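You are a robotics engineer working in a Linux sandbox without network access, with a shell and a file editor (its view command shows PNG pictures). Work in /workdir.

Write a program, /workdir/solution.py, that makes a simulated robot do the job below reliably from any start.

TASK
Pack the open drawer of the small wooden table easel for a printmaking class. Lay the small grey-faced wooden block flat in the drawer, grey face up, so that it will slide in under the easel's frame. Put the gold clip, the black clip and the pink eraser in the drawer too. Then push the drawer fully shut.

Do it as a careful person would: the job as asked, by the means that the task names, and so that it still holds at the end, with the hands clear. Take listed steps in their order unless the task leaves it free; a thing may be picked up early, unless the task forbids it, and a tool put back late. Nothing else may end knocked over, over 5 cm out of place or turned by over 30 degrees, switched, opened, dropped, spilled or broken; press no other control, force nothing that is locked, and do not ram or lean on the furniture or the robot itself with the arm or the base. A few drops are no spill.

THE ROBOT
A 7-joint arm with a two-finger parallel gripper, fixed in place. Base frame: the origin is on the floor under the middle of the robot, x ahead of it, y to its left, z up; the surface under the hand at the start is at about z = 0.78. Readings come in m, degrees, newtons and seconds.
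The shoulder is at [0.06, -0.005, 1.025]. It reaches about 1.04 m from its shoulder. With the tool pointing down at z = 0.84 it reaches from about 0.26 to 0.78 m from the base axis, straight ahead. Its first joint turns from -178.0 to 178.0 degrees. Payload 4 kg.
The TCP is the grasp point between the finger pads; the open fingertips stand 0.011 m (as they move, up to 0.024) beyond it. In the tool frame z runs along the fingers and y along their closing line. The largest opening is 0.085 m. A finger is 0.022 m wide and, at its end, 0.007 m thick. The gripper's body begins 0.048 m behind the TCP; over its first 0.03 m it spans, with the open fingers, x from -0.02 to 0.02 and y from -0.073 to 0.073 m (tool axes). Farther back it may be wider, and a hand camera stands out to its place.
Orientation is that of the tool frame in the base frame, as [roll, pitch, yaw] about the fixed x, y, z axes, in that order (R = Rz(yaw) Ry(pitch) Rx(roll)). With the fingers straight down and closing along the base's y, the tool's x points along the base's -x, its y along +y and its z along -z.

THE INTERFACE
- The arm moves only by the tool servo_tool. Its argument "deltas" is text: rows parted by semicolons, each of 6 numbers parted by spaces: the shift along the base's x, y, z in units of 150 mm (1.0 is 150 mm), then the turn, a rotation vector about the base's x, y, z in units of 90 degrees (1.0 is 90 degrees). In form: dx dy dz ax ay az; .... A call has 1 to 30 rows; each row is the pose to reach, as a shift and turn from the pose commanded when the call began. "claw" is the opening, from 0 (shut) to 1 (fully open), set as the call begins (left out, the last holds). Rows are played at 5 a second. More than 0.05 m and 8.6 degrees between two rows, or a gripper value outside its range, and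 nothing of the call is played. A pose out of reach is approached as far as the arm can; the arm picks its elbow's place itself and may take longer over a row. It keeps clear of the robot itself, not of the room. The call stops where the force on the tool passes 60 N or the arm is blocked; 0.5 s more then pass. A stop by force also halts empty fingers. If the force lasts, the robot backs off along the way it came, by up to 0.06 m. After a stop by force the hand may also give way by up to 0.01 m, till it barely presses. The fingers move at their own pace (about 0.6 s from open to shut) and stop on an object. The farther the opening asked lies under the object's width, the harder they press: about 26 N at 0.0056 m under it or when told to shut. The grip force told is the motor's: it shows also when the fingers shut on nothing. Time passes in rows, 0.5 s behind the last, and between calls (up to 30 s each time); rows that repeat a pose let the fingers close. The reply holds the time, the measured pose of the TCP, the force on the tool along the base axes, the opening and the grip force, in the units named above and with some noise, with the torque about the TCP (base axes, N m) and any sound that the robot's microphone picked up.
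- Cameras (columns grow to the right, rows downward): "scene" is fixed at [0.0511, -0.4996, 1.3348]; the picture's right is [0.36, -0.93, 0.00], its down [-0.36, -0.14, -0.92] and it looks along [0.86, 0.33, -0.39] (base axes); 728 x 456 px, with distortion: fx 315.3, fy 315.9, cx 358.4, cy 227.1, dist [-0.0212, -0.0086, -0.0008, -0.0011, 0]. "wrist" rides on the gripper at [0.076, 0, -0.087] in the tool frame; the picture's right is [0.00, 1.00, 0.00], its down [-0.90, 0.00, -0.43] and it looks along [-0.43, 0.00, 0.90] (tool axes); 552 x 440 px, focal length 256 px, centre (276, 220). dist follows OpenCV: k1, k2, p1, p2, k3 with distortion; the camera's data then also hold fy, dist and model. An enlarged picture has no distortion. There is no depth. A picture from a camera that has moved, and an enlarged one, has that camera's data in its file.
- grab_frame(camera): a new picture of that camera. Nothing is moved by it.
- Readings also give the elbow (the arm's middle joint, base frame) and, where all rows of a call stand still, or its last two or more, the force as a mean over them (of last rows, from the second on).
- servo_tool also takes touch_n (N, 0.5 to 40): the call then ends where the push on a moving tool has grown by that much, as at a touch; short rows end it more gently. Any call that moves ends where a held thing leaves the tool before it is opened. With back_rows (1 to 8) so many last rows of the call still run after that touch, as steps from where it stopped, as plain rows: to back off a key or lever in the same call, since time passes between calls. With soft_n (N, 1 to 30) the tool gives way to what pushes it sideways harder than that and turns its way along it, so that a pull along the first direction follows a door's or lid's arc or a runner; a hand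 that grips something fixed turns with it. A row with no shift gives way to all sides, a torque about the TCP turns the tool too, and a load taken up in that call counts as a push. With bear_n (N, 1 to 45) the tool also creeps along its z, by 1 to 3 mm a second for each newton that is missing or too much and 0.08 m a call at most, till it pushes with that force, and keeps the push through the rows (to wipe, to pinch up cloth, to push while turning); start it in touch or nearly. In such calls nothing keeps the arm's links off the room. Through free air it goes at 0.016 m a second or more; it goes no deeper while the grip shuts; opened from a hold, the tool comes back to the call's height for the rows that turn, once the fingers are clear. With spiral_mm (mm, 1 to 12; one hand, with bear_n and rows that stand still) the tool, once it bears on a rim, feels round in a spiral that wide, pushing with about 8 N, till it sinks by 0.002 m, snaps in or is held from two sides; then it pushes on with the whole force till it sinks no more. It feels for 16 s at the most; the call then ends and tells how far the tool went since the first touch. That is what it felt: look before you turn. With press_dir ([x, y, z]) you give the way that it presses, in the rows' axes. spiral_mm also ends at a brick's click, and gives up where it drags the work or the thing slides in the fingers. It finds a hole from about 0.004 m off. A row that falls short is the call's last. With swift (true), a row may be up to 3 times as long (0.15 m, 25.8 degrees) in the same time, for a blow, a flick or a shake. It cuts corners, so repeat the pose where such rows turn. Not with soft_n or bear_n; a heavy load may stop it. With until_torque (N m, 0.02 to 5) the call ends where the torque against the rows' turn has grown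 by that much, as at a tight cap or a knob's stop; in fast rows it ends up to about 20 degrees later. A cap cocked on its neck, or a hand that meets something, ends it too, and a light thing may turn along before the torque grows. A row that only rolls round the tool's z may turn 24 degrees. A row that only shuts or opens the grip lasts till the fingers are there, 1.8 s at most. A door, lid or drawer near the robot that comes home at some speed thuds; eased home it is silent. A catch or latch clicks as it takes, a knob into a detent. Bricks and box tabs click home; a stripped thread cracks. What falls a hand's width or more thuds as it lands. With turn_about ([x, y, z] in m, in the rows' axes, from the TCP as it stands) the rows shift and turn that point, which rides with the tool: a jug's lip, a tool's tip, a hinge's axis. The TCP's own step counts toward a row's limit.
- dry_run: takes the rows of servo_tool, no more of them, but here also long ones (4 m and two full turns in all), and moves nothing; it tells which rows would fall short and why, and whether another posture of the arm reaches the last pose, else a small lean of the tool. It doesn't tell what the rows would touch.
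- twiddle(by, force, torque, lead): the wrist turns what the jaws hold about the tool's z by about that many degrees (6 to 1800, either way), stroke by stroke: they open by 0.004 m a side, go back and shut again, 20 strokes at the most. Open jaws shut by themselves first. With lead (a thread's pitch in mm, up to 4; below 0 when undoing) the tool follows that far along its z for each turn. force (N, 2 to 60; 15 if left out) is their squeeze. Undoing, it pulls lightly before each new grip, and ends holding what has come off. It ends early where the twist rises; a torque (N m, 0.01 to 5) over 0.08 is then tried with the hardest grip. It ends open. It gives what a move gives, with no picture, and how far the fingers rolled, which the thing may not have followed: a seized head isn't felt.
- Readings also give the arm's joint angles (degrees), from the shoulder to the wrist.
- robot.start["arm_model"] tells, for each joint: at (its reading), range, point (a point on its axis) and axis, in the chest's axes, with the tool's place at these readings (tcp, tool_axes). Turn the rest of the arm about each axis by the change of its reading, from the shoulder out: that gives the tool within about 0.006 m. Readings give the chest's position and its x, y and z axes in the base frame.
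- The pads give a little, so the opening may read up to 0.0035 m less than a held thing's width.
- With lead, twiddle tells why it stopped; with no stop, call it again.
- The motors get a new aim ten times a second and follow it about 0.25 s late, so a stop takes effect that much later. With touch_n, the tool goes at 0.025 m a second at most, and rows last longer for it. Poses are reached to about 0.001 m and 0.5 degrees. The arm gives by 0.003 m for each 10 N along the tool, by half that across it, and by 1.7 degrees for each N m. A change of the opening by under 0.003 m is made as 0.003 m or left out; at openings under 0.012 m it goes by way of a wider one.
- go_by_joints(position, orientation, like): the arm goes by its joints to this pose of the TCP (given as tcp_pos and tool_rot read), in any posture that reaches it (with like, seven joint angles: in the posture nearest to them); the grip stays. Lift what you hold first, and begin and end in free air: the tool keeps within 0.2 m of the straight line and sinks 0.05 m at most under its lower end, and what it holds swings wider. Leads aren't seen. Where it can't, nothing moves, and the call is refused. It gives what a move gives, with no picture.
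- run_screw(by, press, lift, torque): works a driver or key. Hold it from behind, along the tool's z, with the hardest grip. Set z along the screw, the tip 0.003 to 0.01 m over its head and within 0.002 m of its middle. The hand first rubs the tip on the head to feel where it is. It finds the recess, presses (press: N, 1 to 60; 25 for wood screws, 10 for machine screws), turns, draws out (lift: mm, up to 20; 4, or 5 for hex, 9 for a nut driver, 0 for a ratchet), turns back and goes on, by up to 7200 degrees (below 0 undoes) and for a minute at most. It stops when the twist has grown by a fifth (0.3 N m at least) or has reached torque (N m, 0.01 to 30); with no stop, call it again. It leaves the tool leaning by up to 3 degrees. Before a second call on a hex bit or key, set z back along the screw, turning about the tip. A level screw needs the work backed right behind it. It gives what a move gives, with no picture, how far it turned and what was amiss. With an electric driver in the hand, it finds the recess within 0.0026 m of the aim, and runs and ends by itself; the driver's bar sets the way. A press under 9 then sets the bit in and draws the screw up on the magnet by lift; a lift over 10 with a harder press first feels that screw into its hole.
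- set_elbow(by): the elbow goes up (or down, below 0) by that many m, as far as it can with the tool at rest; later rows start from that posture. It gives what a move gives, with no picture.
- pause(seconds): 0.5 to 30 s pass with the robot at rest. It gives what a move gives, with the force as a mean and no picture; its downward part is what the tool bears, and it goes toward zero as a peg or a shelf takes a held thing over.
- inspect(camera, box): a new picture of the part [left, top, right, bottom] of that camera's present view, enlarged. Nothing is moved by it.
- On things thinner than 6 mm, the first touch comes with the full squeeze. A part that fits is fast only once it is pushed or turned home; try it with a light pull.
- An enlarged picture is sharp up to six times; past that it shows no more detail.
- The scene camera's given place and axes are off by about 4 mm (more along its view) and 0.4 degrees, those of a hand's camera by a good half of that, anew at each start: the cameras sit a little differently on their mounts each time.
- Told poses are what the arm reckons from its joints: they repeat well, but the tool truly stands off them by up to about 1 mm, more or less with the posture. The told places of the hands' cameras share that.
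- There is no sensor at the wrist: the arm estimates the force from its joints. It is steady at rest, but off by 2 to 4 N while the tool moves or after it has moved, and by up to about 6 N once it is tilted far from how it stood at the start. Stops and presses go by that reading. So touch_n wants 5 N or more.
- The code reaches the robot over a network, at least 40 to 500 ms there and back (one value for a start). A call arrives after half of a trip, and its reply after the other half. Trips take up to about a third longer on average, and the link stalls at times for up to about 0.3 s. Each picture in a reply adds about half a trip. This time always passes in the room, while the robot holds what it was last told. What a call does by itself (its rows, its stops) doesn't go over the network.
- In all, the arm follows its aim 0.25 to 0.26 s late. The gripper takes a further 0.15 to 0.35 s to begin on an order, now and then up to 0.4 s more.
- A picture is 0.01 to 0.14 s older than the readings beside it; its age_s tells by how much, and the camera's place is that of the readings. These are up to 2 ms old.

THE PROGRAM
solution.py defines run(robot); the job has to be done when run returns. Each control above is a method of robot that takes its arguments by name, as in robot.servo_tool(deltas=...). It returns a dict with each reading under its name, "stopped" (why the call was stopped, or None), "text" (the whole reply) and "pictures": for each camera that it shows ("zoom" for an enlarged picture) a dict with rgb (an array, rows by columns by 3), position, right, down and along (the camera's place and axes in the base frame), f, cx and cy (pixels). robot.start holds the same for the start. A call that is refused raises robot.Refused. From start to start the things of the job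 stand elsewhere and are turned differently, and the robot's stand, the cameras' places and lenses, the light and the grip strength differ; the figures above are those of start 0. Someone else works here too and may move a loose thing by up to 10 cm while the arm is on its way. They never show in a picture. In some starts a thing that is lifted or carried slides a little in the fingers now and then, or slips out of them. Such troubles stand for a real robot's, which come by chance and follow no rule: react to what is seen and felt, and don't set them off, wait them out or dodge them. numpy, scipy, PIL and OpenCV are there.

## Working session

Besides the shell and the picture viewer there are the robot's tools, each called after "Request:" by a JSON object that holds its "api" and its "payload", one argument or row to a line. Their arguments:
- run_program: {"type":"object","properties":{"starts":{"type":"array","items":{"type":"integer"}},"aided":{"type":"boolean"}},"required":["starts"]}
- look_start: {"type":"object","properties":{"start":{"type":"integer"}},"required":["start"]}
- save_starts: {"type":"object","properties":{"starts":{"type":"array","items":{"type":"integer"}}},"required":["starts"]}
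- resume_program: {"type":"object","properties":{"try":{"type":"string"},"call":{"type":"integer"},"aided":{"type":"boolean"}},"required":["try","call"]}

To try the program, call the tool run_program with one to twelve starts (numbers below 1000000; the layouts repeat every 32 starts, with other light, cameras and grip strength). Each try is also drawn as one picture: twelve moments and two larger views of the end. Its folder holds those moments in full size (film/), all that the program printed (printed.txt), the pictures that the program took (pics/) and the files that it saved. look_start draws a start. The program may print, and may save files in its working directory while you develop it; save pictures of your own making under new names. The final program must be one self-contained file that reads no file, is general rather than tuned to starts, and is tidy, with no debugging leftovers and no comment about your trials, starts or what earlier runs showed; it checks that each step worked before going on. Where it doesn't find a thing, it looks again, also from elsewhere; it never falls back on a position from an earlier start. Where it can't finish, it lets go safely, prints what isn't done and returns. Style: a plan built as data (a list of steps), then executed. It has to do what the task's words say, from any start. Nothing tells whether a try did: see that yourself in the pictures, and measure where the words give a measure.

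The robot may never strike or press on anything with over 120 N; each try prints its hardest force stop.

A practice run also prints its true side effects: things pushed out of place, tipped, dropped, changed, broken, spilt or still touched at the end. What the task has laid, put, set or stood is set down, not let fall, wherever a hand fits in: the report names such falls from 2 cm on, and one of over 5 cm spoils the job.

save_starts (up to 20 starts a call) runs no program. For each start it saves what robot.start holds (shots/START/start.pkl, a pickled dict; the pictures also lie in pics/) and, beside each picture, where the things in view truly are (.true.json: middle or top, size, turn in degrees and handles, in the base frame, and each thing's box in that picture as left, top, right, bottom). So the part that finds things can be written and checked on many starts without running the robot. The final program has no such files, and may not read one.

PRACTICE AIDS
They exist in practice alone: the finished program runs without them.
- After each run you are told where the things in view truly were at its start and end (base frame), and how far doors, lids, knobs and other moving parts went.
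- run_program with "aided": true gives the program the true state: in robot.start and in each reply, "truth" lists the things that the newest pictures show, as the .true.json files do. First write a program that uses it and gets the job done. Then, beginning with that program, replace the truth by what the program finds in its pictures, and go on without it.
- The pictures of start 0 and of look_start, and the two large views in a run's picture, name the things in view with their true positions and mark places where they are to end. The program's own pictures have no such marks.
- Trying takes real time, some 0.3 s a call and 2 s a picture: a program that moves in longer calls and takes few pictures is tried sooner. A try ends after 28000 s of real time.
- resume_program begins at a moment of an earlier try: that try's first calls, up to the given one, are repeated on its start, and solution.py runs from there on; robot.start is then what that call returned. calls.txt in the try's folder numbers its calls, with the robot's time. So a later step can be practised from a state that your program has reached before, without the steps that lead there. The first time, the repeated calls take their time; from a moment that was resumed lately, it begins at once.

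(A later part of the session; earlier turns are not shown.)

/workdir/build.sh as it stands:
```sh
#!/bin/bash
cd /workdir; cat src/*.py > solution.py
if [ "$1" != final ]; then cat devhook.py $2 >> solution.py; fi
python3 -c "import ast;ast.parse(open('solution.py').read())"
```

Request:
{"api": "run_program", "payload": {
  "starts": [22,25,28,30,31],
  "aided": true
}}

```text
start 22: the program ran to its end; ended at 408 s after 185 calls; force stops 0; side effects: none; picture: runs/022_start22/film.png
truly, at the start (base frame, m): lino block middle [0.535, 0.162, 0.789], turned 174.0 degrees; table easel drawer compartment top [0.805, 0.035, 0.791], turned -90.0 degrees; drawing board clip middle [0.456, 0.47, 0.785], turned 38.0 degrees; drawing board clip middle [0.402, 0.251, 0.785], turned -90.0 degrees; eraser middle [0.538, -0.014, 0.786], turned 48.0 degrees; table easel drawer middle [0.809, 0.035, 0.802], slid to 0.11 (shut 0.0, open 0.12); board clip jaw middle [0.396, 0.251, 0.791], turned to -0.0 degrees (shut 0.0, open 28.0); board clip jaw middle [0.46, 0.465, 0.791], turned to -0.0 degrees (shut 0.0, open 28.0)
truly, at the end (base frame, m): lino block middle [0.898, 0.08, 0.8], turned 180.0 degrees; table easel drawer compartment top [0.915, 0.035, 0.791], turned -90.0 degrees; drawing board clip middle [0.905, 0.008, 0.796], turned 90.0 degrees; drawing board clip middle [0.878, -0.037, 0.796], turned -90.0 degrees; eraser middle [0.91, 0.058, 0.816], turned 90.0 degrees; table easel drawer middle [0.919, 0.035, 0.802], slid to 0.0 (shut 0.0, open 0.12); board clip jaw middle [0.872, -0.037, 0.801], turned to -0.0 degrees (shut 0.0, open 28.0); table easel middle [0.914, 0.035, 0.99], turned -90.0 degrees; round brush middle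 [0.783, 0.281, 0.859], turned 167.0 degrees; canvas panel middle [0.899, 0.047, 1.041], turned -90.0 degrees; sketchbook middle [0.709, -0.238, 0.818], turned -101.0 degrees; art book middle [0.704, -0.236, 0.803], turned -103.0 degrees; board clip jaw middle [0.911, 0.008, 0.801], turned to -0.0 degrees (shut 0.0, open 28.0); brush cup middle [0.805, 0.27, 0.826], turned 180.0 degrees; sketchbook middle [0.707, -0.236, 0.786], turned -101.0 degrees; round brush middle [0.822, 0.288, 0.861], turned 151.0 degrees
truly, parts that move: table easel drawer slides from 0 (shut) to 120 (open) mm: 110 at the start, -0 to 110 on the way, 0 at the end; board clip jaw turns from 0 (shut) to 28 (open) degrees: -0 at the start, -0 to -0 on the way, -0 at the end; board clip jaw turns from 0 (shut) to 28 (open) degrees: -0 at the start, -0 to -0 on the way, -0 at the end; board clip jaw turns from 0 (shut) to 28 (open) degrees: -0 at the start, -0 to -0 on the way, -0 at the end; desk first upper drawer slides from 0 (shut) to 336 (open) mm: 0 at the start, 0 to 0 on the way, 0 at the end; desk first lower drawer slides from 0 (shut) to 336 (open) mm: 0 at the start, 0 to 0 on the way, 0 at the end; desk second upper drawer slides from 0 (shut) to 336 (open) mm: 0 at the start, 0 to 0 on the way, 0 at the end; board clip jaw turns from 0 (shut) to 28 (open) degrees: -0 at the start, -0 to -0 on the way, -0 at the end
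provoked block at -0.024 0.05
provoked stale belief
Something lies where the gold clip is to go; trying again
provoked stale belief
Something lies where the eraser is to go; trying again
Done: push the drawer shut

start 25: the program ran to its end; ended at 428 s after 187 calls; force stops 0; side effects: none; picture: runs/022_start25/film.png
truly, at the start (base frame, m): lino block middle [0.304, -0.002, 0.789], turned -14.0 degrees; table easel drawer compartment top [0.805, -0.015, 0.791], turned -90.0 degrees; drawing board clip middle [0.325, 0.498, 0.785], turned 61.0 degrees; drawing board clip middle [0.465, 0.246, 0.785], turned -84.0 degrees; eraser middle [0.363, -0.201, 0.786], turned -148.0 degrees; table easel drawer middle [0.809, -0.015, 0.802], slid to 0.11 (shut 0.0, open 0.12); board clip jaw middle [0.459, 0.246, 0.791], turned to -0.0 degrees (shut 0.0, open 28.0); board clip jaw middle [0.331, 0.495, 0.791], turned to -0.0 degrees (shut 0.0, open 28.0)
truly, at the end (base frame, m): lino block middle [0.906, 0.021, 0.8], turned -180.0 degrees; table easel drawer compartment top [0.915, -0.015, 0.791], turned -90.0 degrees; drawing board clip middle [0.907, -0.048, 0.796], turned 88.0 degrees; eraser middle [0.907, 0.001, 0.816], turned 90.0 degrees; table easel drawer middle [0.919, -0.015, 0.802], slid to 0.0 (shut 0.0, open 0.12); round brush middle [0.782, 0.211, 0.861], turned 145.0 degrees; board clip jaw middle [0.871, -0.089, 0.801], turned to -0.0 degrees (shut 0.0, open 28.0); table easel middle [0.915, -0.015, 0.99], turned -90.0 degrees; round brush middle [0.783, 0.231, 0.859], turned 167.0 degrees; canvas panel middle [0.899, -0.003, 1.041], turned -90.0 degrees; sketchbook middle [0.709, -0.288, 0.818], turned -101.0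 degrees; art book middle [0.704, -0.286, 0.803], turned -103.0 degrees; round brush middle [0.793, 0.239, 0.855], turned 159.0 degrees; brush cup middle [0.805, 0.22, 0.826], turned 180.0 degrees; board clip jaw middle [0.913, -0.048, 0.801], turned to -0.0 degrees (shut 0.0, open 28.0); sketchbook middle [0.707, -0.286, 0.786], turned -101.0 degrees
truly, parts that move: table easel drawer slides from 0 (shut) to 120 (open) mm: 110 at the start, -0 to 110 on the way, 0 at the end; board clip jaw turns from 0 (shut) to 28 (open) degrees: -0 at the start, -0 to -0 on the way, -0 at the end; board clip jaw turns from 0 (shut) to 28 (open) degrees: -0 at the start, -0 to -0 on the way, -0 at the end; board clip jaw turns from 0 (shut) to 28 (open) degrees: -0 at the start, -0 to -0 on the way, -0 at the end; desk first upper drawer slides from 0 (shut) to 336 (open) mm: 0 at the start, 0 to 0 on the way, 0 at the end; desk first lower drawer slides from 0 (shut) to 336 (open) mm: 0 at the start, 0 to 0 on the way, 0 at the end; desk second upper drawer slides from 0 (shut) to 336 (open) mm: 0 at the start, 0 to 0 on the way, 0 at the end; desk second lower drawer slides from 0 (shut) to 336 (open) mm: 0 at the start, 0 to 0 on the way, 0 at the end
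provoked block at -0.015 0.037
provoked stale belief
Something lies where the gold clip is to go; trying again
provoked stale belief
Something lies where the eraser is to go; trying again
Done: push the drawer shut

start 28: the program ran to its end; ended at 382 s after 154 calls; force stops 0; side effects: none; picture: runs/022_start28/film.png
truly, at the start (base frame, m): lino block middle [0.558, 0.082, 0.789], turned -74.0 degrees; table easel drawer compartment top [0.805, 0.035, 0.791], turned -90.0 degrees; drawing board clip middle [0.527, 0.522, 0.785], turned 98.0 degrees; drawing board clip middle [0.346, 0.562, 0.785], turned -147.0 degrees; eraser middle [0.307, -0.129, 0.786], turned 147.0 degrees; table easel drawer middle [0.809, 0.035, 0.802], slid to 0.11 (shut 0.0, open 0.12); desk second upper drawer middle [0.435, -0.268, 0.717], slid to 0.0 (shut 0.0, open 0.336); sketchbook middle [0.709, -0.238, 0.818], turned -101.0 degrees; art book middle [0.704, -0.236, 0.803], turned -103.0 degrees; sketchbook middle [0.707, -0.235, 0.786], turned -101.0 degrees; desk second lower drawer middle [0.435, -0.268, 0.652], slid to 0.0 (shut 0.0, open 0.336); pochade box clasp middle [0.797, -0.401, 0.845], turned to -0.0 degrees (shut 0.0, open 90.0)
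truly, at the end (base frame, m): lino block middle [0.899, 0.082, 0.8], turned 179.0 degrees; table easel drawer compartment top [0.916, 0.035, 0.791], turned -90.0 degrees; drawing board clip middle [0.907, 0.008, 0.796], turned 89.0 degrees; drawing board clip middle [0.867, 0.064, 0.815], turned 86.0 degrees; eraser middle [0.854, 0.011, 0.797], turned 90.0 degrees; table easel drawer middle [0.92, 0.035, 0.802], slid to 0.0 (shut 0.0, open 0.12); board clip jaw middle [0.873, 0.063, 0.82], turned to -0.0 degrees (shut 0.0, open 28.0); round brush middle [0.782, 0.261, 0.861], turned 145.0 degrees; round brush middle [0.8, 0.246, 0.855], turned -179.0 degrees; table easel middle [0.915, 0.035, 0.99], turned -90.0 degrees; round brush middle [0.783, 0.281, 0.859], turned 167.0 degrees; canvas panel middle [0.9, 0.047, 1.041], turned -90.0 degrees; sketchbook middle [0.709, -0.238, 0.818], turned -101.0 degrees; art book middle [0.704, -0.236, 0.803], turned -103.0 degrees; round brush middle [0.822, 0.257, 0.854], turned 162.0 degrees; sketchbook middle [0.707, -0.235, 0.786], turned -101.0 degrees
truly, parts that move: table easel drawer slides from 0 (shut) to 120 (open) mm: 110 at the start, 0 to 110 on the way, 0 at the end; desk second upper drawer slides from 0 (shut) to 336 (open) mm: 0 at the start, 0 to 0 on the way, 0 at the end; desk second lower drawer slides from 0 (shut) to 336 (open) mm: 0 at the start, 0 to 0 on the way, 0 at the end; pochade box clasp turns from 0 (shut) to 90 (open) degrees: -0 at the start, -0 to -0 on the way, -0 at the end; board clip jaw turns from 0 (shut) to 28 (open) degrees: -0 at the start, -0 to -0 on the way, -0 at the end; board clip jaw turns from 0 (shut) to 28 (open) degrees: -0 at the start, -0 to -0 on the way, -0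 at the end; desk first upper drawer slides from 0 (shut) to 336 (open) mm: 0 at the start, 0 to 0 on the way, 0 at the end; desk first lower drawer slides from 0 (shut) to 336 (open) mm: 0 at the start, 0 to 0 on the way, 0 at the end
provoked block at -0.026 0.049
provoked stale belief
Something lies where the gold clip is to go; trying again
provoked stale belief
Done: push the drawer shut

start 30: the program ran to its end; ended at 418 s after 203 calls; force stops 0; side effects: none; picture: runs/022_start30/film.png
truly, at the start (base frame, m): lino block middle [0.572, -0.02, 0.789], turned -22.0 degrees; table easel drawer compartment top [0.805, -0.015, 0.791], turned -90.0 degrees; drawing board clip middle [0.502, 0.626, 0.785], turned -31.0 degrees; drawing board clip middle [0.495, 0.472, 0.785], turned -84.0 degrees; eraser middle [0.442, -0.465, 0.786], turned 89.0 degrees; table easel drawer middle [0.809, -0.015, 0.802], slid to 0.11 (shut 0.0, open 0.12); round brush middle [0.782, 0.211, 0.861], turned 145.0 degrees; round brush middle [0.783, 0.231, 0.859], turned 168.0 degrees; round brush middle [0.793, 0.202, 0.852], turned -169.0 degrees; round brush middle [0.8, 0.195, 0.855], turned -179.0 degrees
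truly, at the end (base frame, m): lino block middle [0.918, -0.054, 0.8], turned 0.0 degrees; table easel drawer compartment top [0.915, -0.015, 0.791], turned -90.0 degrees; drawing board clip middle [0.882, 0.054, 0.796], turned -90.0 degrees; drawing board clip middle [0.895, -0.034, 0.815], turned -90.0 degrees; eraser middle [0.856, -0.016, 0.797], turned 90.0 degrees; table easel drawer middle [0.919, -0.015, 0.802], slid to 0.0 (shut 0.0, open 0.12); round brush middle [0.782, 0.211, 0.861], turned 145.0 degrees; round brush middle [0.8, 0.196, 0.855], turned -179.0 degrees; board clip jaw middle [0.889, -0.034, 0.82], turned to -0.0 degrees (shut 0.0, open 28.0); round brush middle [0.793, 0.202, 0.852], turned -169.0 degrees; board clip jaw middle [0.875, 0.054, 0.801], turned to -0.0 degrees (shut 0.0, open 28.0); table easel middle [0.914, -0.015, 0.99], turned -90.0 degrees; round brush middle [0.783, 0.231, 0.859], turned 168.0 degrees; canvas panel middle [0.899, -0.003, 1.041], turned -90.0 degrees; sketchbook middle [0.709, -0.288, 0.818], turned -101.0 degrees; round brush middle [0.823, 0.207, 0.854], turned 162.0 degrees
truly, parts that move: table easel drawer slides from 0 (shut) to 120 (open) mm: 110 at the start, -0 to 110 on the way, 0 at the end; board clip jaw turns from 0 (shut) to 28 (open) degrees: -0 at the start, -0 to -0 on the way, -0 at the end; board clip jaw turns from 0 (shut) to 28 (open) degrees: -0 at the start, -0 to -0 on the way, -0 at the end; desk first upper drawer slides from 0 (shut) to 336 (open) mm: 0 at the start, 0 to 0 on the way, 0 at the end; desk first lower drawer slides from 0 (shut) to 336 (open) mm: 0 at the start, 0 to 0 on the way, 0 at the end; board clip jaw turns from 0 (shut) to 28 (open) degrees: -0 at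 the start, -0 to -0 on the way, -0 at the end; desk second upper drawer slides from 0 (shut) to 336 (open) mm: 0 at the start, 0 to 0 on the way, 0 at the end; desk second lower drawer slides from 0 (shut) to 336 (open) mm: 0 at the start, 0 to 0 on the way, 0 at the end
provoked block at -0.004 -0.038
provoked stale belief
The black clip has slid in the fingers; trying again
Something lies where the black clip is to go; trying again
provoked stale belief
The eraser is not where it was; trying again
The eraser is not where it was; trying again
  FALLBACK 39 eraser 0.07 [0.  0.9] instead of (0.3460 -0.5493 0.7800 y122.3 s0.0)
  FALLBACK 40 eraser 0.07 [0.   0.79] instead of (0.3451 -0.5502 0.7800 y122.9 s0.0)
Done: push the drawer shut

start 31: the program ran to its end; ended at 403 s after 187 calls; force stops 0; side effects: none; picture: runs/022_start31/film.png
truly, at the start (base frame, m): lino block middle [0.638, 0.071, 0.789], turned -57.0 degrees; table easel drawer compartment top [0.855, -0.065, 0.791], turned -90.0 degrees; drawing board clip middle [0.654, 0.269, 0.785], turned -19.0 degrees; drawing board clip middle [0.368, 0.267, 0.785], turned 95.0 degrees; eraser middle [0.533, -0.338, 0.786], turned 171.0 degrees; table easel drawer middle [0.859, -0.065, 0.802], slid to 0.11 (shut 0.0, open 0.12); board clip jaw middle [0.374, 0.268, 0.791], turned to -0.0 degrees (shut 0.0, open 28.0)
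truly, at the end (base frame, m): lino block middle [0.953, -0.112, 0.8], turned 0.0 degrees; table easel drawer compartment top [0.965, -0.065, 0.791], turned -90.0 degrees; drawing board clip middle [0.959, -0.04, 0.796], turned 91.0 degrees; eraser middle [0.959, -0.09, 0.816], turned -90.0 degrees; table easel drawer middle [0.969, -0.065, 0.802], slid to 0.0 (shut 0.0, open 0.12); board clip jaw middle [0.92, 0.003, 0.801], turned to -0.0 degrees (shut 0.0, open 28.0); round brush middle [0.832, 0.161, 0.861], turned 145.0 degrees; table easel middle [0.965, -0.065, 0.99], turned -90.0 degrees; round brush middle [0.833, 0.181, 0.859], turned 167.0 degrees; canvas panel middle [0.949, -0.053, 1.041], turned -90.0 degrees; sketchbook middle [0.759, -0.338, 0.818], turned -101.0 degrees; art book middle [0.754, -0.336, 0.803], turned -103.0 degrees; brush cup middle [0.855, 0.17, 0.826], turned 180.0 degrees; sketchbook middle [0.757, -0.336, 0.786], turned -101.0 degrees; board clip jaw middle [0.966, -0.04, 0.801], turned to -0.0 degrees (shut 0.0, open 28.0); round brush middle [0.878, 0.171, 0.858], turned 134.0 degrees
truly, parts that move: table easel drawer slides from 0 (shut) to 120 (open) mm: 110 at the start, -0 to 110 on the way, 0 at the end; board clip jaw turns from 0 (shut) to 28 (open) degrees: -0 at the start, -0 to -0 on the way, -0 at the end; board clip jaw turns from 0 (shut) to 28 (open) degrees: -0 at the start, -0 to -0 on the way, -0 at the end; board clip jaw turns from 0 (shut) to 28 (open) degrees: -0 at the start, -0 to -0 on the way, -0 at the end; desk first upper drawer slides from 0 (shut) to 336 (open) mm: 0 at the start, 0 to 0 on the way, 0 at the end; desk second upper drawer slides from 0 (shut) to 336 (open) mm: 0 at the start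, 0 to 0 on the way, 0 at the end; desk first lower drawer slides from 0 (shut) to 336 (open) mm: 0 at the start, 0 to 0 on the way, 0 at the end; board clip jaw turns from 0 (shut) to 28 (open) degrees: -0 at the start, -0 to -0 on the way, -0 at the end
provoked block at -0.019 -0.047
provoked stale belief
Something lies where the black clip is to go; trying again
provoked stale belief
Something lies where the eraser is to go; trying again
Done: push the drawer shut
```

```bash
cd /workdir && grep -n -A32 "look 36" runs/022_start30/log.txt | grep -v "   mv" | cut -c1-170; python3 lg.py 022_start30 37,38,39,40 0.9
```

```text
244:  look 36 spot_near
245-  spot eraser ('(0.3942 -0.5545 0.7800 y88.1 s0.0)', 0.55) ([0.396, -0.554, 0.786], 88.0, 0)
248-  look 37 see_hold
249-  see_hold ('eraser', 0.62, 'd=[2 1 1] tilt 0 (0)')
253-The eraser slipped out of the fingers; trying again
257-  look 38 spot_near
258-  find eraser ('(0.3475 -0.5469 0.7800 y122.3 s0.0)', 0.38) ([0.396, -0.554, 0.787], 88.0, 0) 0.7s
259-  spot eraser ('(0.3475 -0.5469 0.7800 y122.3 s0.0)', 0.38) ([0.396, -0.554, 0.787], 88.0, 0)
260-  choose_grasp (0.05, 0.061, array([180.,  25.,  90.]))
263-  look 39 spot_near
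264-  spot eraser ('(0.3460 -0.5493 0.7800 y122.3 s0.0)', 0.6) ([0.396, -0.554, 0.787], 88.0, 0)
265-  FALLBACK 39 eraser 0.07 [0.  0.9] instead of (0.3460 -0.5493 0.7800 y122.3 s0.0)
267-  look 40 spot_near
268-  spot eraser ('(0.3451 -0.5502 0.7800 y122.9 s0.0)', 0.53) ([0.396, -0.554, 0.787], 88.0, 0)
269-  FALLBACK 40 eraser 0.07 [0.   0.79] instead of (0.3451 -0.5502 0.7800 y122.9 s0.0)
272-  look 41 see_hold
273-  see_hold ('eraser', 0.53, 'd=[4 1 1] tilt 180 (0)')
```

View /workdir/v/s.png

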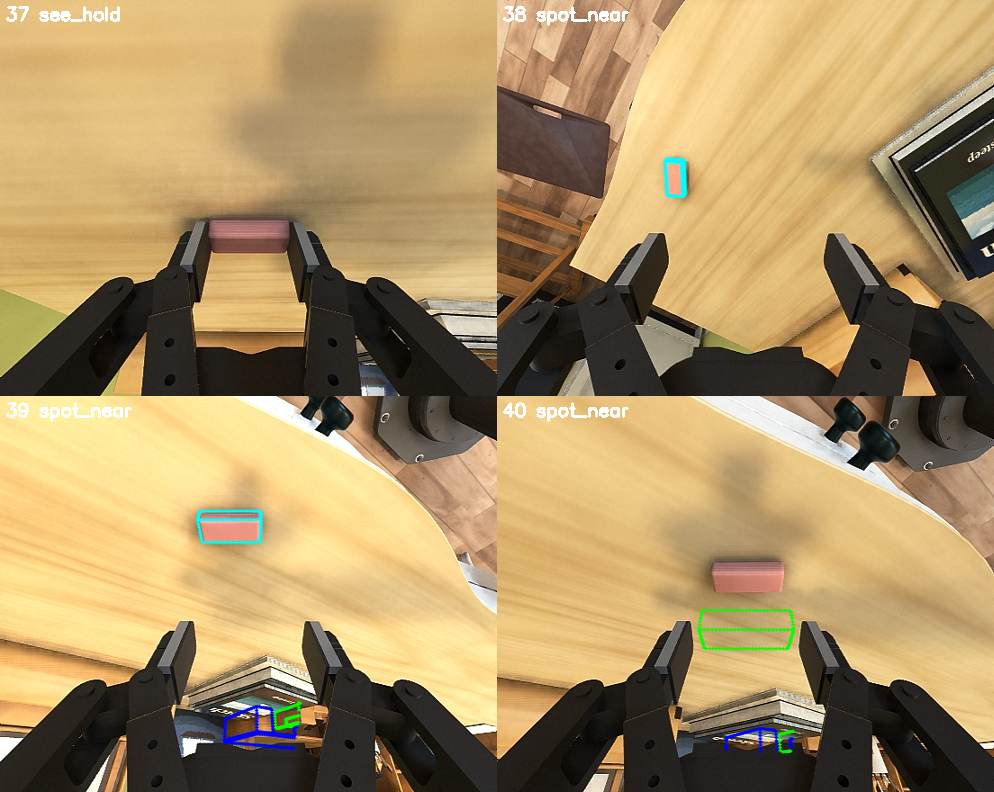

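```bash
cd /workdir && ./build.sh final && cp solution.py sol_candidate2.py && cp -r src src_v5 && awk 'length>110{print FILENAME": "FNR}' solution.py; grep -n "DEV\|truth\|pickle\|open(" solution.py; diff sol_candidate1.py solution.py; ls runs | sed 's/.*start//' | sort -n | uniq | tr '\n' ' '
```

```text
954:                self.reopen()
1354:    def reopen(self):
9c9
< from itertools import product
---
> from itertools import product, takewhile
246c246,247
<     return (glare | (light > -1.5) & (yellow + red > -0.13)) & (np.abs(yellow - red) < 0.2) | (light > 0.2)
---
>     brown = yellow + red > np.where(light > -1.5, -0.13, 0.3)
>     return (glare | brown) & (np.abs(yellow - red) < 0.2) | (light > 0.2)
443c444,447
<                 around &= ~self.outline(screen, at)
---
>                 uncovered = ~self.outline(screen, at)
>                 around &= uncovered
>                 if shape is BLOCK:  # small things may lie on it
>                     inside &= uncovered
760c764
<         self.known = {}  # the latest sighting of each thing that is not in the hand
---
>         self.known = {}  # the latest sighting of each thing not in the hand, in the order of putting down
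763a768
>         self.taken_spots = []  # where in the drawer something unforeseen was felt
777c782
<         for thing in filter(self.is_inside, self.known):
---
>         for thing in self.packed():
793c798,801
<         return [(DRAWER, self.drawer), (DRAWER_FLOOR, self.drawer)] + self.others(thing)
---
>         """What the thing may lie on: the drawer and the things that were put down before it."""
>         earlier = map(self.known.get, takewhile(lambda other: other is not thing, self.known))
>         return [(DRAWER, self.drawer), (DRAWER_FLOOR, self.drawer)] + [
>             (seen.shape, seen.frame) for seen in earlier]
808a817,819
>     def packed(self):
>         return list(filter(self.is_inside, self.known))
> 
933c944,947
<         """The best sighting, or None, of each of these things in or just in front of the drawer."""
---
>         """The best sighting, or None, of each of these things in or just in front of the drawer.
> 
>         What is packed already may have been moved, so its place is brought up to date as well.
>         """
936c950
<         found = dict.fromkeys(things)
---
>         found = dict.fromkeys([*self.packed(), *things])
943c957
<             for thing in things:
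---
>             for thing in found:
945a960,961
>                 if is_likely(found[thing]):
>                     self.known[thing] = found[thing]
949c965
<         return found
---
>         return {thing: found[thing] for thing in things}
1004,1005c1020,1021
<         supports = self.supports(thing) + [(CASE, self.case)]
<         rise = max((ground_under(hand + [x, y, 0], supports) + 0.002 - hand[:, 2]).max()
---
>         ground = self.screens(thing) + [(DRAWER_FLOOR, self.drawer)]
>         rise = max((ground_under(hand + [x, y, 0], ground) + 0.002 - hand[:, 2]).max()
1143c1159
<         tops = [self.extent(thing)[1][2] for thing in self.known if self.is_inside(thing)]
---
>         tops = [self.extent(thing)[1][2] for thing in self.packed()]
1232a1249,1250
>         for taken in self.taken_spots:
>             detours += 0.3 * np.maximum(0.06 - np.linalg.norm(spots[:, :2] - taken, axis=1), 0)
1258c1276,1280
<         self.set_down(spot)
---
>         self.lower(spot)
>         if self.arm.tool[2, 3] > spot[2, 3] + 0.008:
>             self.taken_spots.append(self.local(spot @ hold.tips)[:2, 3])
>             raise Mishap(f"something lies where the {hold.thing.name} is to go")
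>         self.release()
1263,1264c1285,1286
<     def set_down(self, tool):
<         """Lower the thing till it bears on what is under it, and let go."""
---
>     def lower(self, tool):
>         """Lower the thing to this pose, or till it bears on what is under it."""
1265a1288,1289
> 
>     def release(self):
1279c1303,1304
<         self.set_down(place)
---
>         self.lower(place)
>         self.release()
1290c1315,1316
<             self.set_down(shifted(self.arm.aim, z=TABLE_Z - self.hold.points(self.arm.aim)[:, 2].min()))
---
>             self.lower(shifted(self.arm.aim, z=TABLE_Z - self.hold.points(self.arm.aim)[:, 2].min()))
>             self.release()
0 1 2 4 6 7 8 9 11 12 13 14 15 16 17 18 19 20 21 22 23 24 25 26 27 28 29 30 31 35 36 37 38 41 42 43 44 45 47 67 69 74 78 81 104 
```

Request:
{"api": "run_program", "payload": {
  "starts": [309,320,321,322,325,326,327,328,331,334,343,350],
  "aided": false
}}

```text
start 309: the program ran to its end; ended at 271 s after 125 calls; force stops 0; side effects: none; picture: runs/023_start309/film.png
truly, at the start (base frame, m): lino block middle [0.456, 0.114, 0.789], turned -144.0 degrees; table easel drawer compartment top [0.805, -0.015, 0.791], turned -90.0 degrees; drawing board clip middle [0.366, 0.496, 0.785], turned -128.0 degrees; drawing board clip middle [0.615, 0.344, 0.785], turned -153.0 degrees; eraser middle [0.481, -0.242, 0.786], turned 125.0 degrees; table easel drawer middle [0.809, -0.015, 0.802], slid to 0.11 (shut 0.0, open 0.12); sketchbook middle [0.709, -0.288, 0.818], turned -101.0 degrees
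truly, at the end (base frame, m): lino block middle [0.922, -0.015, 0.8], turned 180.0 degrees; table easel drawer compartment top [0.915, -0.015, 0.791], turned -90.0 degrees; drawing board clip middle [0.904, 0.057, 0.796], turned 89.0 degrees; drawing board clip middle [0.877, -0.087, 0.796], turned -90.0 degrees; eraser middle [0.858, -0.016, 0.797], turned 90.0 degrees; table easel drawer middle [0.919, -0.015, 0.802], slid to 0.0 (shut 0.0, open 0.12); round brush middle [0.782, 0.211, 0.861], turned 145.0 degrees; round brush middle [0.8, 0.196, 0.855], turned -179.0 degrees; board clip jaw middle [0.871, -0.087, 0.801], turned to -0.0 degrees (shut 0.0, open 28.0); round brush middle [0.793, 0.202, 0.852], turned -169.0 degrees; table easel middle [0.914, -0.015, 0.99], turned -90.0 degrees; round brush middle [0.783, 0.231, 0.859], turned 168.0 degrees; canvas panel middle [0.899, -0.003, 1.041], turned -90.0 degrees; sketchbook middle [0.709, -0.288, 0.818], turned -101.0 degrees; round brush middle [0.823, 0.207, 0.854], turned 162.0 degrees; art book middle [0.704, -0.286, 0.803], turned -103.0 degrees
truly, parts that move: table easel drawer slides from 0 (shut) to 120 (open) mm: 110 at the start, -0 to 110 on the way, 0 at the end; board clip jaw turns from 0 (shut) to 28 (open) degrees: -0 at the start, -0 to -0 on the way, -0 at the end; board clip jaw turns from 0 (shut) to 28 (open) degrees: -0 at the start, -0 to -0 on the way, -0 at the end; desk first upper drawer slides from 0 (shut) to 336 (open) mm: 0 at the start, 0 to 0 on the way, 0 at the end; desk first lower drawer slides from 0 (shut) to 336 (open) mm: 0 at the start, 0 to 0 on the way, 0 at the end; desk second upper drawer slides from 0 (shut) to 336 (open) mm: 0 at the start, 0 to 0 on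 the way, 0 at the end; board clip jaw turns from 0 (shut) to 28 (open) degrees: -0 at the start, -0 to -0 on the way, -0 at the end; board clip jaw turns from 0 (shut) to 28 (open) degrees: -0 at the start, -0 to -0 on the way, -0 at the end
Done: get the arm and the camera ready
Done: find the things
Done: measure the drawer
The block is not where it was; trying again
Done: lay the block flat in the drawer
Done: put the gold clip in the drawer
Done: put the black clip in the drawer
Done: put the eraser in the drawer
Done: check that everything is in the drawer
Done: push the drawer shut

start 320: the program ran to its end; ended at 286 s after 128 calls; force stops 0; side effects: none; picture: runs/023_start320/film.png
truly, at the start (base frame, m): lino block middle [0.593, -0.043, 0.789], turned -135.0 degrees; table easel drawer compartment top [0.805, -0.015, 0.791], turned -90.0 degrees; drawing board clip middle [0.386, 0.588, 0.785], turned -45.0 degrees; drawing board clip middle [0.441, 0.139, 0.785], turned -30.0 degrees; eraser middle [0.489, -0.226, 0.786], turned -178.0 degrees; table easel drawer middle [0.809, -0.015, 0.802], slid to 0.11 (shut 0.0, open 0.12); board clip jaw middle [0.438, 0.134, 0.791], turned to -0.0 degrees (shut 0.0, open 28.0)
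truly, at the end (base frame, m): lino block middle [0.922, -0.016, 0.8], turned 180.0 degrees; table easel drawer compartment top [0.915, -0.015, 0.791], turned -90.0 degrees; drawing board clip middle [0.88, 0.057, 0.796], turned -90.0 degrees; drawing board clip middle [0.909, -0.087, 0.796], turned 90.0 degrees; eraser middle [0.86, -0.015, 0.797], turned -90.0 degrees; table easel drawer middle [0.919, -0.015, 0.802], slid to 0.0 (shut 0.0, open 0.12); round brush middle [0.8, 0.196, 0.855], turned -179.0 degrees; round brush middle [0.793, 0.202, 0.852], turned -169.0 degrees; board clip jaw middle [0.873, 0.057, 0.801], turned to -0.0 degrees (shut 0.0, open 28.0); table easel middle [0.914, -0.015, 0.99], turned -90.0 degrees; round brush middle [0.783, 0.231, 0.859], turned 168.0 degrees; canvas panel middle [0.899, -0.003, 1.041], turned -90.0 degrees; round brush middle [0.822, 0.207, 0.854], turned 162.0 degrees; sketchbook middle [0.709, -0.288, 0.818], turned -101.0 degrees; art book middle [0.704, -0.286, 0.803], turned -103.0 degrees; brush cup middle [0.805, 0.22, 0.826], turned 180.0 degrees
truly, parts that move: table easel drawer slides from 0 (shut) to 120 (open) mm: 110 at the start, -0 to 110 on the way, 0 at the end; board clip jaw turns from 0 (shut) to 28 (open) degrees: -0 at the start, -0 to -0 on the way, -0 at the end; board clip jaw turns from 0 (shut) to 28 (open) degrees: -0 at the start, -0 to -0 on the way, -0 at the end; desk first upper drawer slides from 0 (shut) to 336 (open) mm: 0 at the start, 0 to 0 on the way, 0 at the end; board clip jaw turns from 0 (shut) to 28 (open) degrees: -0 at the start, -0 to -0 on the way, -0 at the end; desk first lower drawer slides from 0 (shut) to 336 (open) mm: 0 at the start, 0 to 0 on the way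, 0 at the end; desk second upper drawer slides from 0 (shut) to 336 (open) mm: 0 at the start, 0 to 0 on the way, 0 at the end; board clip jaw turns from 0 (shut) to 28 (open) degrees: -0 at the start, -0 to -0 on the way, -0 at the end
Done: get the arm and the camera ready
Done: find the things
Done: measure the drawer
The block is not where it was; trying again
Done: lay the block flat in the drawer
Done: put the gold clip in the drawer
Done: put the black clip in the drawer
Done: put the eraser in the drawer
Done: check that everything is in the drawer
Done: push the drawer shut

start 321: the program ran to its end; ended at 302 s after 132 calls; force stops 0; side effects: none; picture: runs/023_start321/film.png
truly, at the start (base frame, m): lino block middle [0.547, 0.016, 0.789], turned 88.0 degrees; table easel drawer compartment top [0.805, 0.035, 0.791], turned -90.0 degrees; drawing board clip middle [0.411, 0.496, 0.785], turned 70.0 degrees; drawing board clip middle [0.393, 0.221, 0.785], turned -103.0 degrees; eraser middle [0.286, -0.261, 0.786], turned 6.0 degrees; table easel drawer middle [0.809, 0.035, 0.802], slid to 0.11 (shut 0.0, open 0.12); board clip jaw middle [0.387, 0.223, 0.791], turned to -0.0 degrees (shut 0.0, open 28.0); board clip jaw middle [0.417, 0.494, 0.791], turned to -0.0 degrees (shut 0.0, open 28.0); desk first upper drawer middle [0.436, 0.44, 0.717], slid to 0.0 (shut 0.0, open 0.336); desk first lower drawer middle [0.436, 0.44, 0.652], slid to 0.0 (shut 0.0, open 0.336)
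truly, at the end (base frame, m): lino block middle [0.925, 0.035, 0.8], turned 179.0 degrees; table easel drawer compartment top [0.915, 0.035, 0.791], turned -90.0 degrees; drawing board clip middle [0.906, 0.106, 0.796], turned 89.0 degrees; drawing board clip middle [0.879, -0.037, 0.796], turned -90.0 degrees; eraser middle [0.861, 0.035, 0.797], turned -90.0 degrees; table easel drawer middle [0.919, 0.035, 0.802], slid to 0.0 (shut 0.0, open 0.12); round brush middle [0.782, 0.261, 0.861], turned 145.0 degrees; board clip jaw middle [0.872, -0.037, 0.801], turned to -0.0 degrees (shut 0.0, open 28.0); table easel middle [0.914, 0.035, 0.99], turned -90.0 degrees; round brush middle [0.783, 0.281, 0.859], turned 168.0 degrees; canvas panel middle [0.899, 0.047, 1.041], turned -90.0 degrees; sketchbook middle [0.709, -0.238, 0.818], turned -101.0 degrees; art book middle [0.704, -0.236, 0.803], turned -103.0 degrees; round brush middle [0.793, 0.289, 0.855], turned 159.0 degrees; brush cup middle [0.805, 0.27, 0.826], turned 180.0 degrees; sketchbook middle [0.707, -0.236, 0.786], turned -101.0 degrees
truly, parts that move: table easel drawer slides from 0 (shut) to 120 (open) mm: 110 at the start, -0 to 110 on the way, 0 at the end; board clip jaw turns from 0 (shut) to 28 (open) degrees: -0 at the start, -0 to -0 on the way, -0 at the end; board clip jaw turns from 0 (shut) to 28 (open) degrees: -0 at the start, -0 to -0 on the way, -0 at the end; desk first upper drawer slides from 0 (shut) to 336 (open) mm: 0 at the start, 0 to 0 on the way, 0 at the end; desk first lower drawer slides from 0 (shut) to 336 (open) mm: 0 at the start, 0 to 0 on the way, 0 at the end; board clip jaw turns from 0 (shut) to 28 (open) degrees: -0 at the start, -0 to -0 on the way,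 -0 at the end; desk second upper drawer slides from 0 (shut) to 336 (open) mm: 0 at the start, 0 to 0 on the way, 0 at the end; desk second lower drawer slides from 0 (shut) to 336 (open) mm: 0 at the start, 0 to 0 on the way, 0 at the end
Done: get the arm and the camera ready
Done: find the things
Done: measure the drawer
Done: lay the block flat in the drawer
Done: put the gold clip in the drawer
Done: put the black clip in the drawer
Done: put the eraser in the drawer
Done: check that everything is in the drawer
Done: push the drawer shut

start 322: the program ran to its end; ended at 326 s after 151 calls; force stops 0; side effects: none; picture: runs/023_start322/film.png
truly, at the start (base frame, m): lino block middle [0.36, 0.091, 0.789], turned -160.0 degrees; table easel drawer compartment top [0.805, 0.035, 0.791], turned -90.0 degrees; drawing board clip middle [0.368, 0.387, 0.785], turned 0.0 degrees; drawing board clip middle [0.574, 0.289, 0.785], turned -174.0 degrees; eraser middle [0.411, -0.276, 0.786], turned -138.0 degrees; table easel drawer middle [0.809, 0.035, 0.802], slid to 0.11 (shut 0.0, open 0.12); desk second upper drawer middle [0.435, -0.268, 0.717], slid to 0.0 (shut 0.0, open 0.336); sketchbook middle [0.709, -0.238, 0.818], turned -101.0 degrees; art book middle [0.704, -0.236, 0.803], turned -103.0 degrees; sketchbook middle [0.707, -0.235, 0.786], turned -101.0 degrees; desk second lower drawer middle [0.435, -0.268, 0.652], slid to 0.0 (shut 0.0, open 0.336)
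truly, at the end (base frame, m): lino block middle [0.923, 0.035, 0.8], turned 0.0 degrees; table easel drawer compartment top [0.918, 0.035, 0.791], turned -90.0 degrees; drawing board clip middle [0.908, -0.037, 0.796], turned 90.0 degrees; eraser middle [0.859, 0.035, 0.797], turned -90.0 degrees; table easel drawer middle [0.921, 0.035, 0.802], slid to 0.0 (shut 0.0, open 0.12); round brush middle [0.8, 0.246, 0.855], turned -179.0 degrees; round brush middle [0.782, 0.261, 0.861], turned 145.0 degrees; round brush middle [0.793, 0.252, 0.852], turned -169.0 degrees; board clip jaw middle [0.874, 0.107, 0.801], turned to -0.0 degrees (shut 0.0, open 28.0); table easel middle [0.917, 0.035, 0.99], turned -90.0 degrees; round brush middle [0.783, 0.281, 0.859], turned 168.0 degrees; canvas panel middle [0.902, 0.047, 1.041], turned -90.0 degrees; sketchbook middle [0.709, -0.238, 0.818], turned -101.0 degrees; art book middle [0.704, -0.236, 0.803], turned -103.0 degrees; round brush middle [0.822, 0.257, 0.854], turned 162.0 degrees; sketchbook middle [0.707, -0.235, 0.786], turned -101.0 degrees
truly, parts that move: table easel drawer slides from 0 (shut) to 120 (open) mm: 110 at the start, 0 to 110 on the way, 0 at the end; desk second upper drawer slides from 0 (shut) to 336 (open) mm: 0 at the start, 0 to 0 on the way, 0 at the end; desk second lower drawer slides from 0 (shut) to 336 (open) mm: 0 at the start, 0 to 0 on the way, 0 at the end; board clip jaw turns from 0 (shut) to 28 (open) degrees: -0 at the start, -0 to -0 on the way, -0 at the end; board clip jaw turns from 0 (shut) to 28 (open) degrees: -0 at the start, -0 to -0 on the way, -0 at the end; board clip jaw turns from 0 (shut) to 28 (open) degrees: -0 at the start, -0 to -0 on the way, -0 at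 the end; desk first upper drawer slides from 0 (shut) to 336 (open) mm: 0 at the start, 0 to 0 on the way, 0 at the end; desk first lower drawer slides from 0 (shut) to 336 (open) mm: 0 at the start, 0 to 0 on the way, 0 at the end
Done: get the arm and the camera ready
Done: find the things
Done: measure the drawer
Done: lay the block flat in the drawer
The gold clip slipped out of the fingers; trying again
Done: put the gold clip in the drawer
Done: put the black clip in the drawer
The eraser slipped out of the fingers; trying again
Done: put the eraser in the drawer
Done: check that everything is in the drawer
Done: push the drawer shut

start 325: the program ran to its end; ended at 368 s after 163 calls; force stops 0; side effects: none; picture: runs/023_start325/film.png
truly, at the start (base frame, m): lino block middle [0.396, 0.019, 0.789], turned -87.0 degrees; table easel drawer compartment top [0.805, 0.035, 0.791], turned -90.0 degrees; drawing board clip middle [0.296, 0.458, 0.785], turned 95.0 degrees; drawing board clip middle [0.603, 0.486, 0.785], turned 51.0 degrees; eraser middle [0.45, -0.123, 0.786], turned -131.0 degrees; table easel drawer middle [0.809, 0.035, 0.802], slid to 0.11 (shut 0.0, open 0.12); sketchbook middle [0.709, -0.238, 0.818], turned -101.0 degrees
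truly, at the end (base frame, m): lino block middle [0.922, 0.034, 0.8], turned 0.0 degrees; table easel drawer compartment top [0.915, 0.035, 0.791], turned -90.0 degrees; drawing board clip middle [0.879, 0.106, 0.796], turned -90.0 degrees; drawing board clip middle [0.881, -0.037, 0.796], turned -90.0 degrees; eraser middle [0.857, 0.035, 0.797], turned -91.0 degrees; table easel drawer middle [0.919, 0.035, 0.802], slid to 0.0 (shut 0.0, open 0.12); round brush middle [0.8, 0.246, 0.855], turned -179.0 degrees; round brush middle [0.782, 0.261, 0.861], turned 145.0 degrees; board clip jaw middle [0.873, 0.106, 0.801], turned to -0.0 degrees (shut 0.0, open 28.0); board clip jaw middle [0.875, -0.037, 0.801], turned to -0.0 degrees (shut 0.0, open 28.0); table easel middle [0.914, 0.035, 0.99], turned -90.0 degrees; canvas panel middle [0.899, 0.047, 1.041], turned -90.0 degrees; round brush middle [0.783, 0.281, 0.859], turned 168.0 degrees; sketchbook middle [0.709, -0.238, 0.818], turned -101.0 degrees; art book middle [0.704, -0.236, 0.803], turned -103.0 degrees; round brush middle [0.823, 0.257, 0.854], turned 162.0 degrees
truly, parts that move: table easel drawer slides from 0 (shut) to 120 (open) mm: 110 at the start, -0 to 110 on the way, 0 at the end; board clip jaw turns from 0 (shut) to 28 (open) degrees: -0 at the start, -0 to -0 on the way, -0 at the end; board clip jaw turns from 0 (shut) to 28 (open) degrees: -0 at the start, -0 to -0 on the way, -0 at the end; desk first upper drawer slides from 0 (shut) to 336 (open) mm: 0 at the start, 0 to 0 on the way, 0 at the end; desk first lower drawer slides from 0 (shut) to 336 (open) mm: 0 at the start, 0 to 0 on the way, 0 at the end; desk second upper drawer slides from 0 (shut) to 336 (open) mm: 0 at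 the start, 0 to 0 on the way, 0 at the end; desk second lower drawer slides from 0 (shut) to 336 (open) mm: 0 at the start, 0 to 0 on the way, 0 at the end; pochade box clasp turns from 0 (shut) to 90 (open) degrees: -0 at the start, -0 to -0 on the way, -0 at the end
Done: get the arm and the camera ready
Done: find the things
Done: measure the drawer
The block is not where it was; trying again
The block slipped out of the fingers; trying again
Done: lay the block flat in the drawer
Done: put the gold clip in the drawer
The black clip slipped out of the fingers; trying again
Done: put the black clip in the drawer
Done: put the eraser in the drawer
Done: check that everything is in the drawer
Done: push the drawer shut

start 326: the program ran to its end; ended at 307 s after 132 calls; force stops 0; side effects: none; picture: runs/023_start326/film.png
truly, at the start (base frame, m): lino block middle [0.301, 0.109, 0.789], turned -108.0 degrees; table easel drawer compartment top [0.805, -0.015, 0.791], turned -90.0 degrees; drawing board clip middle [0.405, 0.161, 0.785], turned 14.0 degrees; eraser middle [0.494, -0.277, 0.786], turned 34.0 degrees; table easel drawer middle [0.809, -0.015, 0.802], slid to 0.11 (shut 0.0, open 0.12); board clip jaw middle [0.406, 0.155, 0.791], turned to -0.0 degrees (shut 0.0, open 28.0)
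truly, at the end (base frame, m): lino block middle [0.923, -0.016, 0.8], turned 0.0 degrees; table easel drawer compartment top [0.915, -0.015, 0.791], turned -90.0 degrees; drawing board clip middle [0.881, 0.055, 0.796], turned -90.0 degrees; drawing board clip middle [0.906, -0.089, 0.796], turned 89.0 degrees; eraser middle [0.859, -0.016, 0.797], turned 90.0 degrees; table easel drawer middle [0.919, -0.015, 0.802], slid to 0.0 (shut 0.0, open 0.12); round brush middle [0.782, 0.211, 0.861], turned 145.0 degrees; board clip jaw middle [0.874, 0.055, 0.801], turned to -0.0 degrees (shut 0.0, open 28.0); table easel middle [0.914, -0.015, 0.99], turned -90.0 degrees; canvas panel middle [0.899, -0.003, 1.041], turned -90.0 degrees; round brush middle [0.783, 0.231, 0.859], turned 168.0 degrees; sketchbook middle [0.709, -0.288, 0.818], turned -101.0 degrees; art book middle [0.704, -0.286, 0.803], turned -103.0 degrees; sketchbook middle [0.707, -0.286, 0.786], turned -101.0 degrees; brush cup middle [0.805, 0.22, 0.826], turned 180.0 degrees; board clip jaw middle [0.912, -0.089, 0.801], turned to -0.0 degrees (shut 0.0, open 28.0)
truly, parts that move: table easel drawer slides from 0 (shut) to 120 (open) mm: 110 at the start, -0 to 110 on the way, 0 at the end; board clip jaw turns from 0 (shut) to 28 (open) degrees: -0 at the start, -0 to -0 on the way, -0 at the end; desk first upper drawer slides from 0 (shut) to 336 (open) mm: 0 at the start, 0 to 0 on the way, 0 at the end; board clip jaw turns from 0 (shut) to 28 (open) degrees: -0 at the start, -0 to -0 on the way, -0 at the end; board clip jaw turns from 0 (shut) to 28 (open) degrees: -0 at the start, -0 to -0 on the way, -0 at the end; desk first lower drawer slides from 0 (shut) to 336 (open) mm: 0 at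 the start, 0 to 0 on the way, 0 at the end; desk second upper drawer slides from 0 (shut) to 336 (open) mm: 0 at the start, 0 to 0 on the way, 0 at the end; desk second lower drawer slides from 0 (shut) to 336 (open) mm: 0 at the start, 0 to 0 on the way, 0 at the end
Done: get the arm and the camera ready
Done: find the things
Done: measure the drawer
Done: lay the block flat in the drawer
Done: put the gold clip in the drawer
Done: put the black clip in the drawer
Done: put the eraser in the drawer
Done: check that everything is in the drawer
Done: push the drawer shut

start 327: the program ran to its end; ended at 533 s after 239 calls; force stops 0; side effects: none; picture: runs/023_start327/film.png
truly, at the start (base frame, m): lino block middle [0.41, 0.096, 0.789], turned -63.0 degrees; table easel drawer compartment top [0.805, -0.015, 0.791], turned -90.0 degrees; drawing board clip middle [0.416, 0.65, 0.785], turned 22.0 degrees; drawing board clip middle [0.655, 0.262, 0.785], turned -19.0 degrees; eraser middle [0.461, -0.47, 0.786], turned 121.0 degrees; table easel drawer middle [0.809, -0.015, 0.802], slid to 0.11 (shut 0.0, open 0.12); sketchbook middle [0.709, -0.288, 0.818], turned -101.0 degrees; art book middle [0.704, -0.286, 0.803], turned -103.0 degrees
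truly, at the end (base frame, m): lino block middle [0.92, -0.015, 0.8], turned 180.0 degrees; table easel drawer compartment top [0.915, -0.015, 0.791], turned -90.0 degrees; drawing board clip middle [0.904, 0.056, 0.796], turned 90.0 degrees; drawing board clip middle [0.878, -0.087, 0.796], turned -90.0 degrees; eraser middle [0.856, -0.016, 0.797], turned 90.0 degrees; table easel drawer middle [0.919, -0.015, 0.802], slid to 0.0 (shut 0.0, open 0.12); round brush middle [0.782, 0.211, 0.861], turned 145.0 degrees; round brush middle [0.8, 0.196, 0.855], turned -179.0 degrees; board clip jaw middle [0.872, -0.087, 0.801], turned to -0.0 degrees (shut 0.0, open 28.0); round brush middle [0.793, 0.202, 0.852], turned -169.0 degrees; table easel middle [0.914, -0.015, 0.99], turned -90.0 degrees; round brush middle [0.783, 0.231, 0.859], turned 168.0 degrees; canvas panel middle [0.899, -0.003, 1.041], turned -90.0 degrees; sketchbook middle [0.709, -0.288, 0.818], turned -101.0 degrees; round brush middle [0.823, 0.207, 0.854], turned 162.0 degrees; art book middle [0.704, -0.286, 0.803], turned -103.0 degrees
truly, parts that move: table easel drawer slides from 0 (shut) to 120 (open) mm: 110 at the start, -0 to 110 on the way, 0 at the end; board clip jaw turns from 0 (shut) to 28 (open) degrees: -0 at the start, -0 to -0 on the way, -0 at the end; board clip jaw turns from 0 (shut) to 28 (open) degrees: -0 at the start, -0 to -0 on the way, -0 at the end; desk first upper drawer slides from 0 (shut) to 336 (open) mm: 0 at the start, 0 to 0 on the way, 0 at the end; board clip jaw turns from 0 (shut) to 28 (open) degrees: -0 at the start, -0 to -0 on the way, -0 at the end; desk first lower drawer slides from 0 (shut) to 336 (open) mm: 0 at the start, 0 to 0 on the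 way, 0 at the end; desk second upper drawer slides from 0 (shut) to 336 (open) mm: 0 at the start, 0 to 0 on the way, 0 at the end; desk second lower drawer slides from 0 (shut) to 336 (open) mm: 0 at the start, 0 to 0 on the way, 0 at the end
Done: get the arm and the camera ready
Done: find the things
Done: measure the drawer
Done: lay the block flat in the drawer
The gold clip has slid in the fingers; trying again
The gold clip slipped out of the fingers; trying again
The fingers did not get a proper hold of the gold clip; trying again
The gold clip slipped out of the fingers; trying again
Done: put the gold clip in the drawer
The black clip slipped out of the fingers; trying again
Done: put the black clip in the drawer
The eraser slipped out of the fingers; trying again
Done: put the eraser in the drawer
Done: check that everything is in the drawer
Done: push the drawer shut

start 328: the program ran to its end; ended at 260 s after 128 calls; force stops 0; side effects: none; picture: runs/023_start328/film.png
truly, at the start (base frame, m): lino block middle [0.639, 0.051, 0.789], turned 26.0 degrees; table easel drawer compartment top [0.805, -0.015, 0.791], turned -90.0 degrees; drawing board clip middle [0.311, 0.516, 0.785], turned 141.0 degrees; drawing board clip middle [0.326, 0.274, 0.785], turned -52.0 degrees; eraser middle [0.39, -0.289, 0.786], turned -140.0 degrees; table easel drawer middle [0.809, -0.015, 0.802], slid to 0.11 (shut 0.0, open 0.12); desk second upper drawer middle [0.435, -0.318, 0.717], slid to 0.0 (shut 0.0, open 0.336); sketchbook middle [0.709, -0.288, 0.818], turned -101.0 degrees; art book middle [0.704, -0.286, 0.803], turned -103.0 degrees; sketchbook middle [0.707, -0.286, 0.786], turned -101.0 degrees
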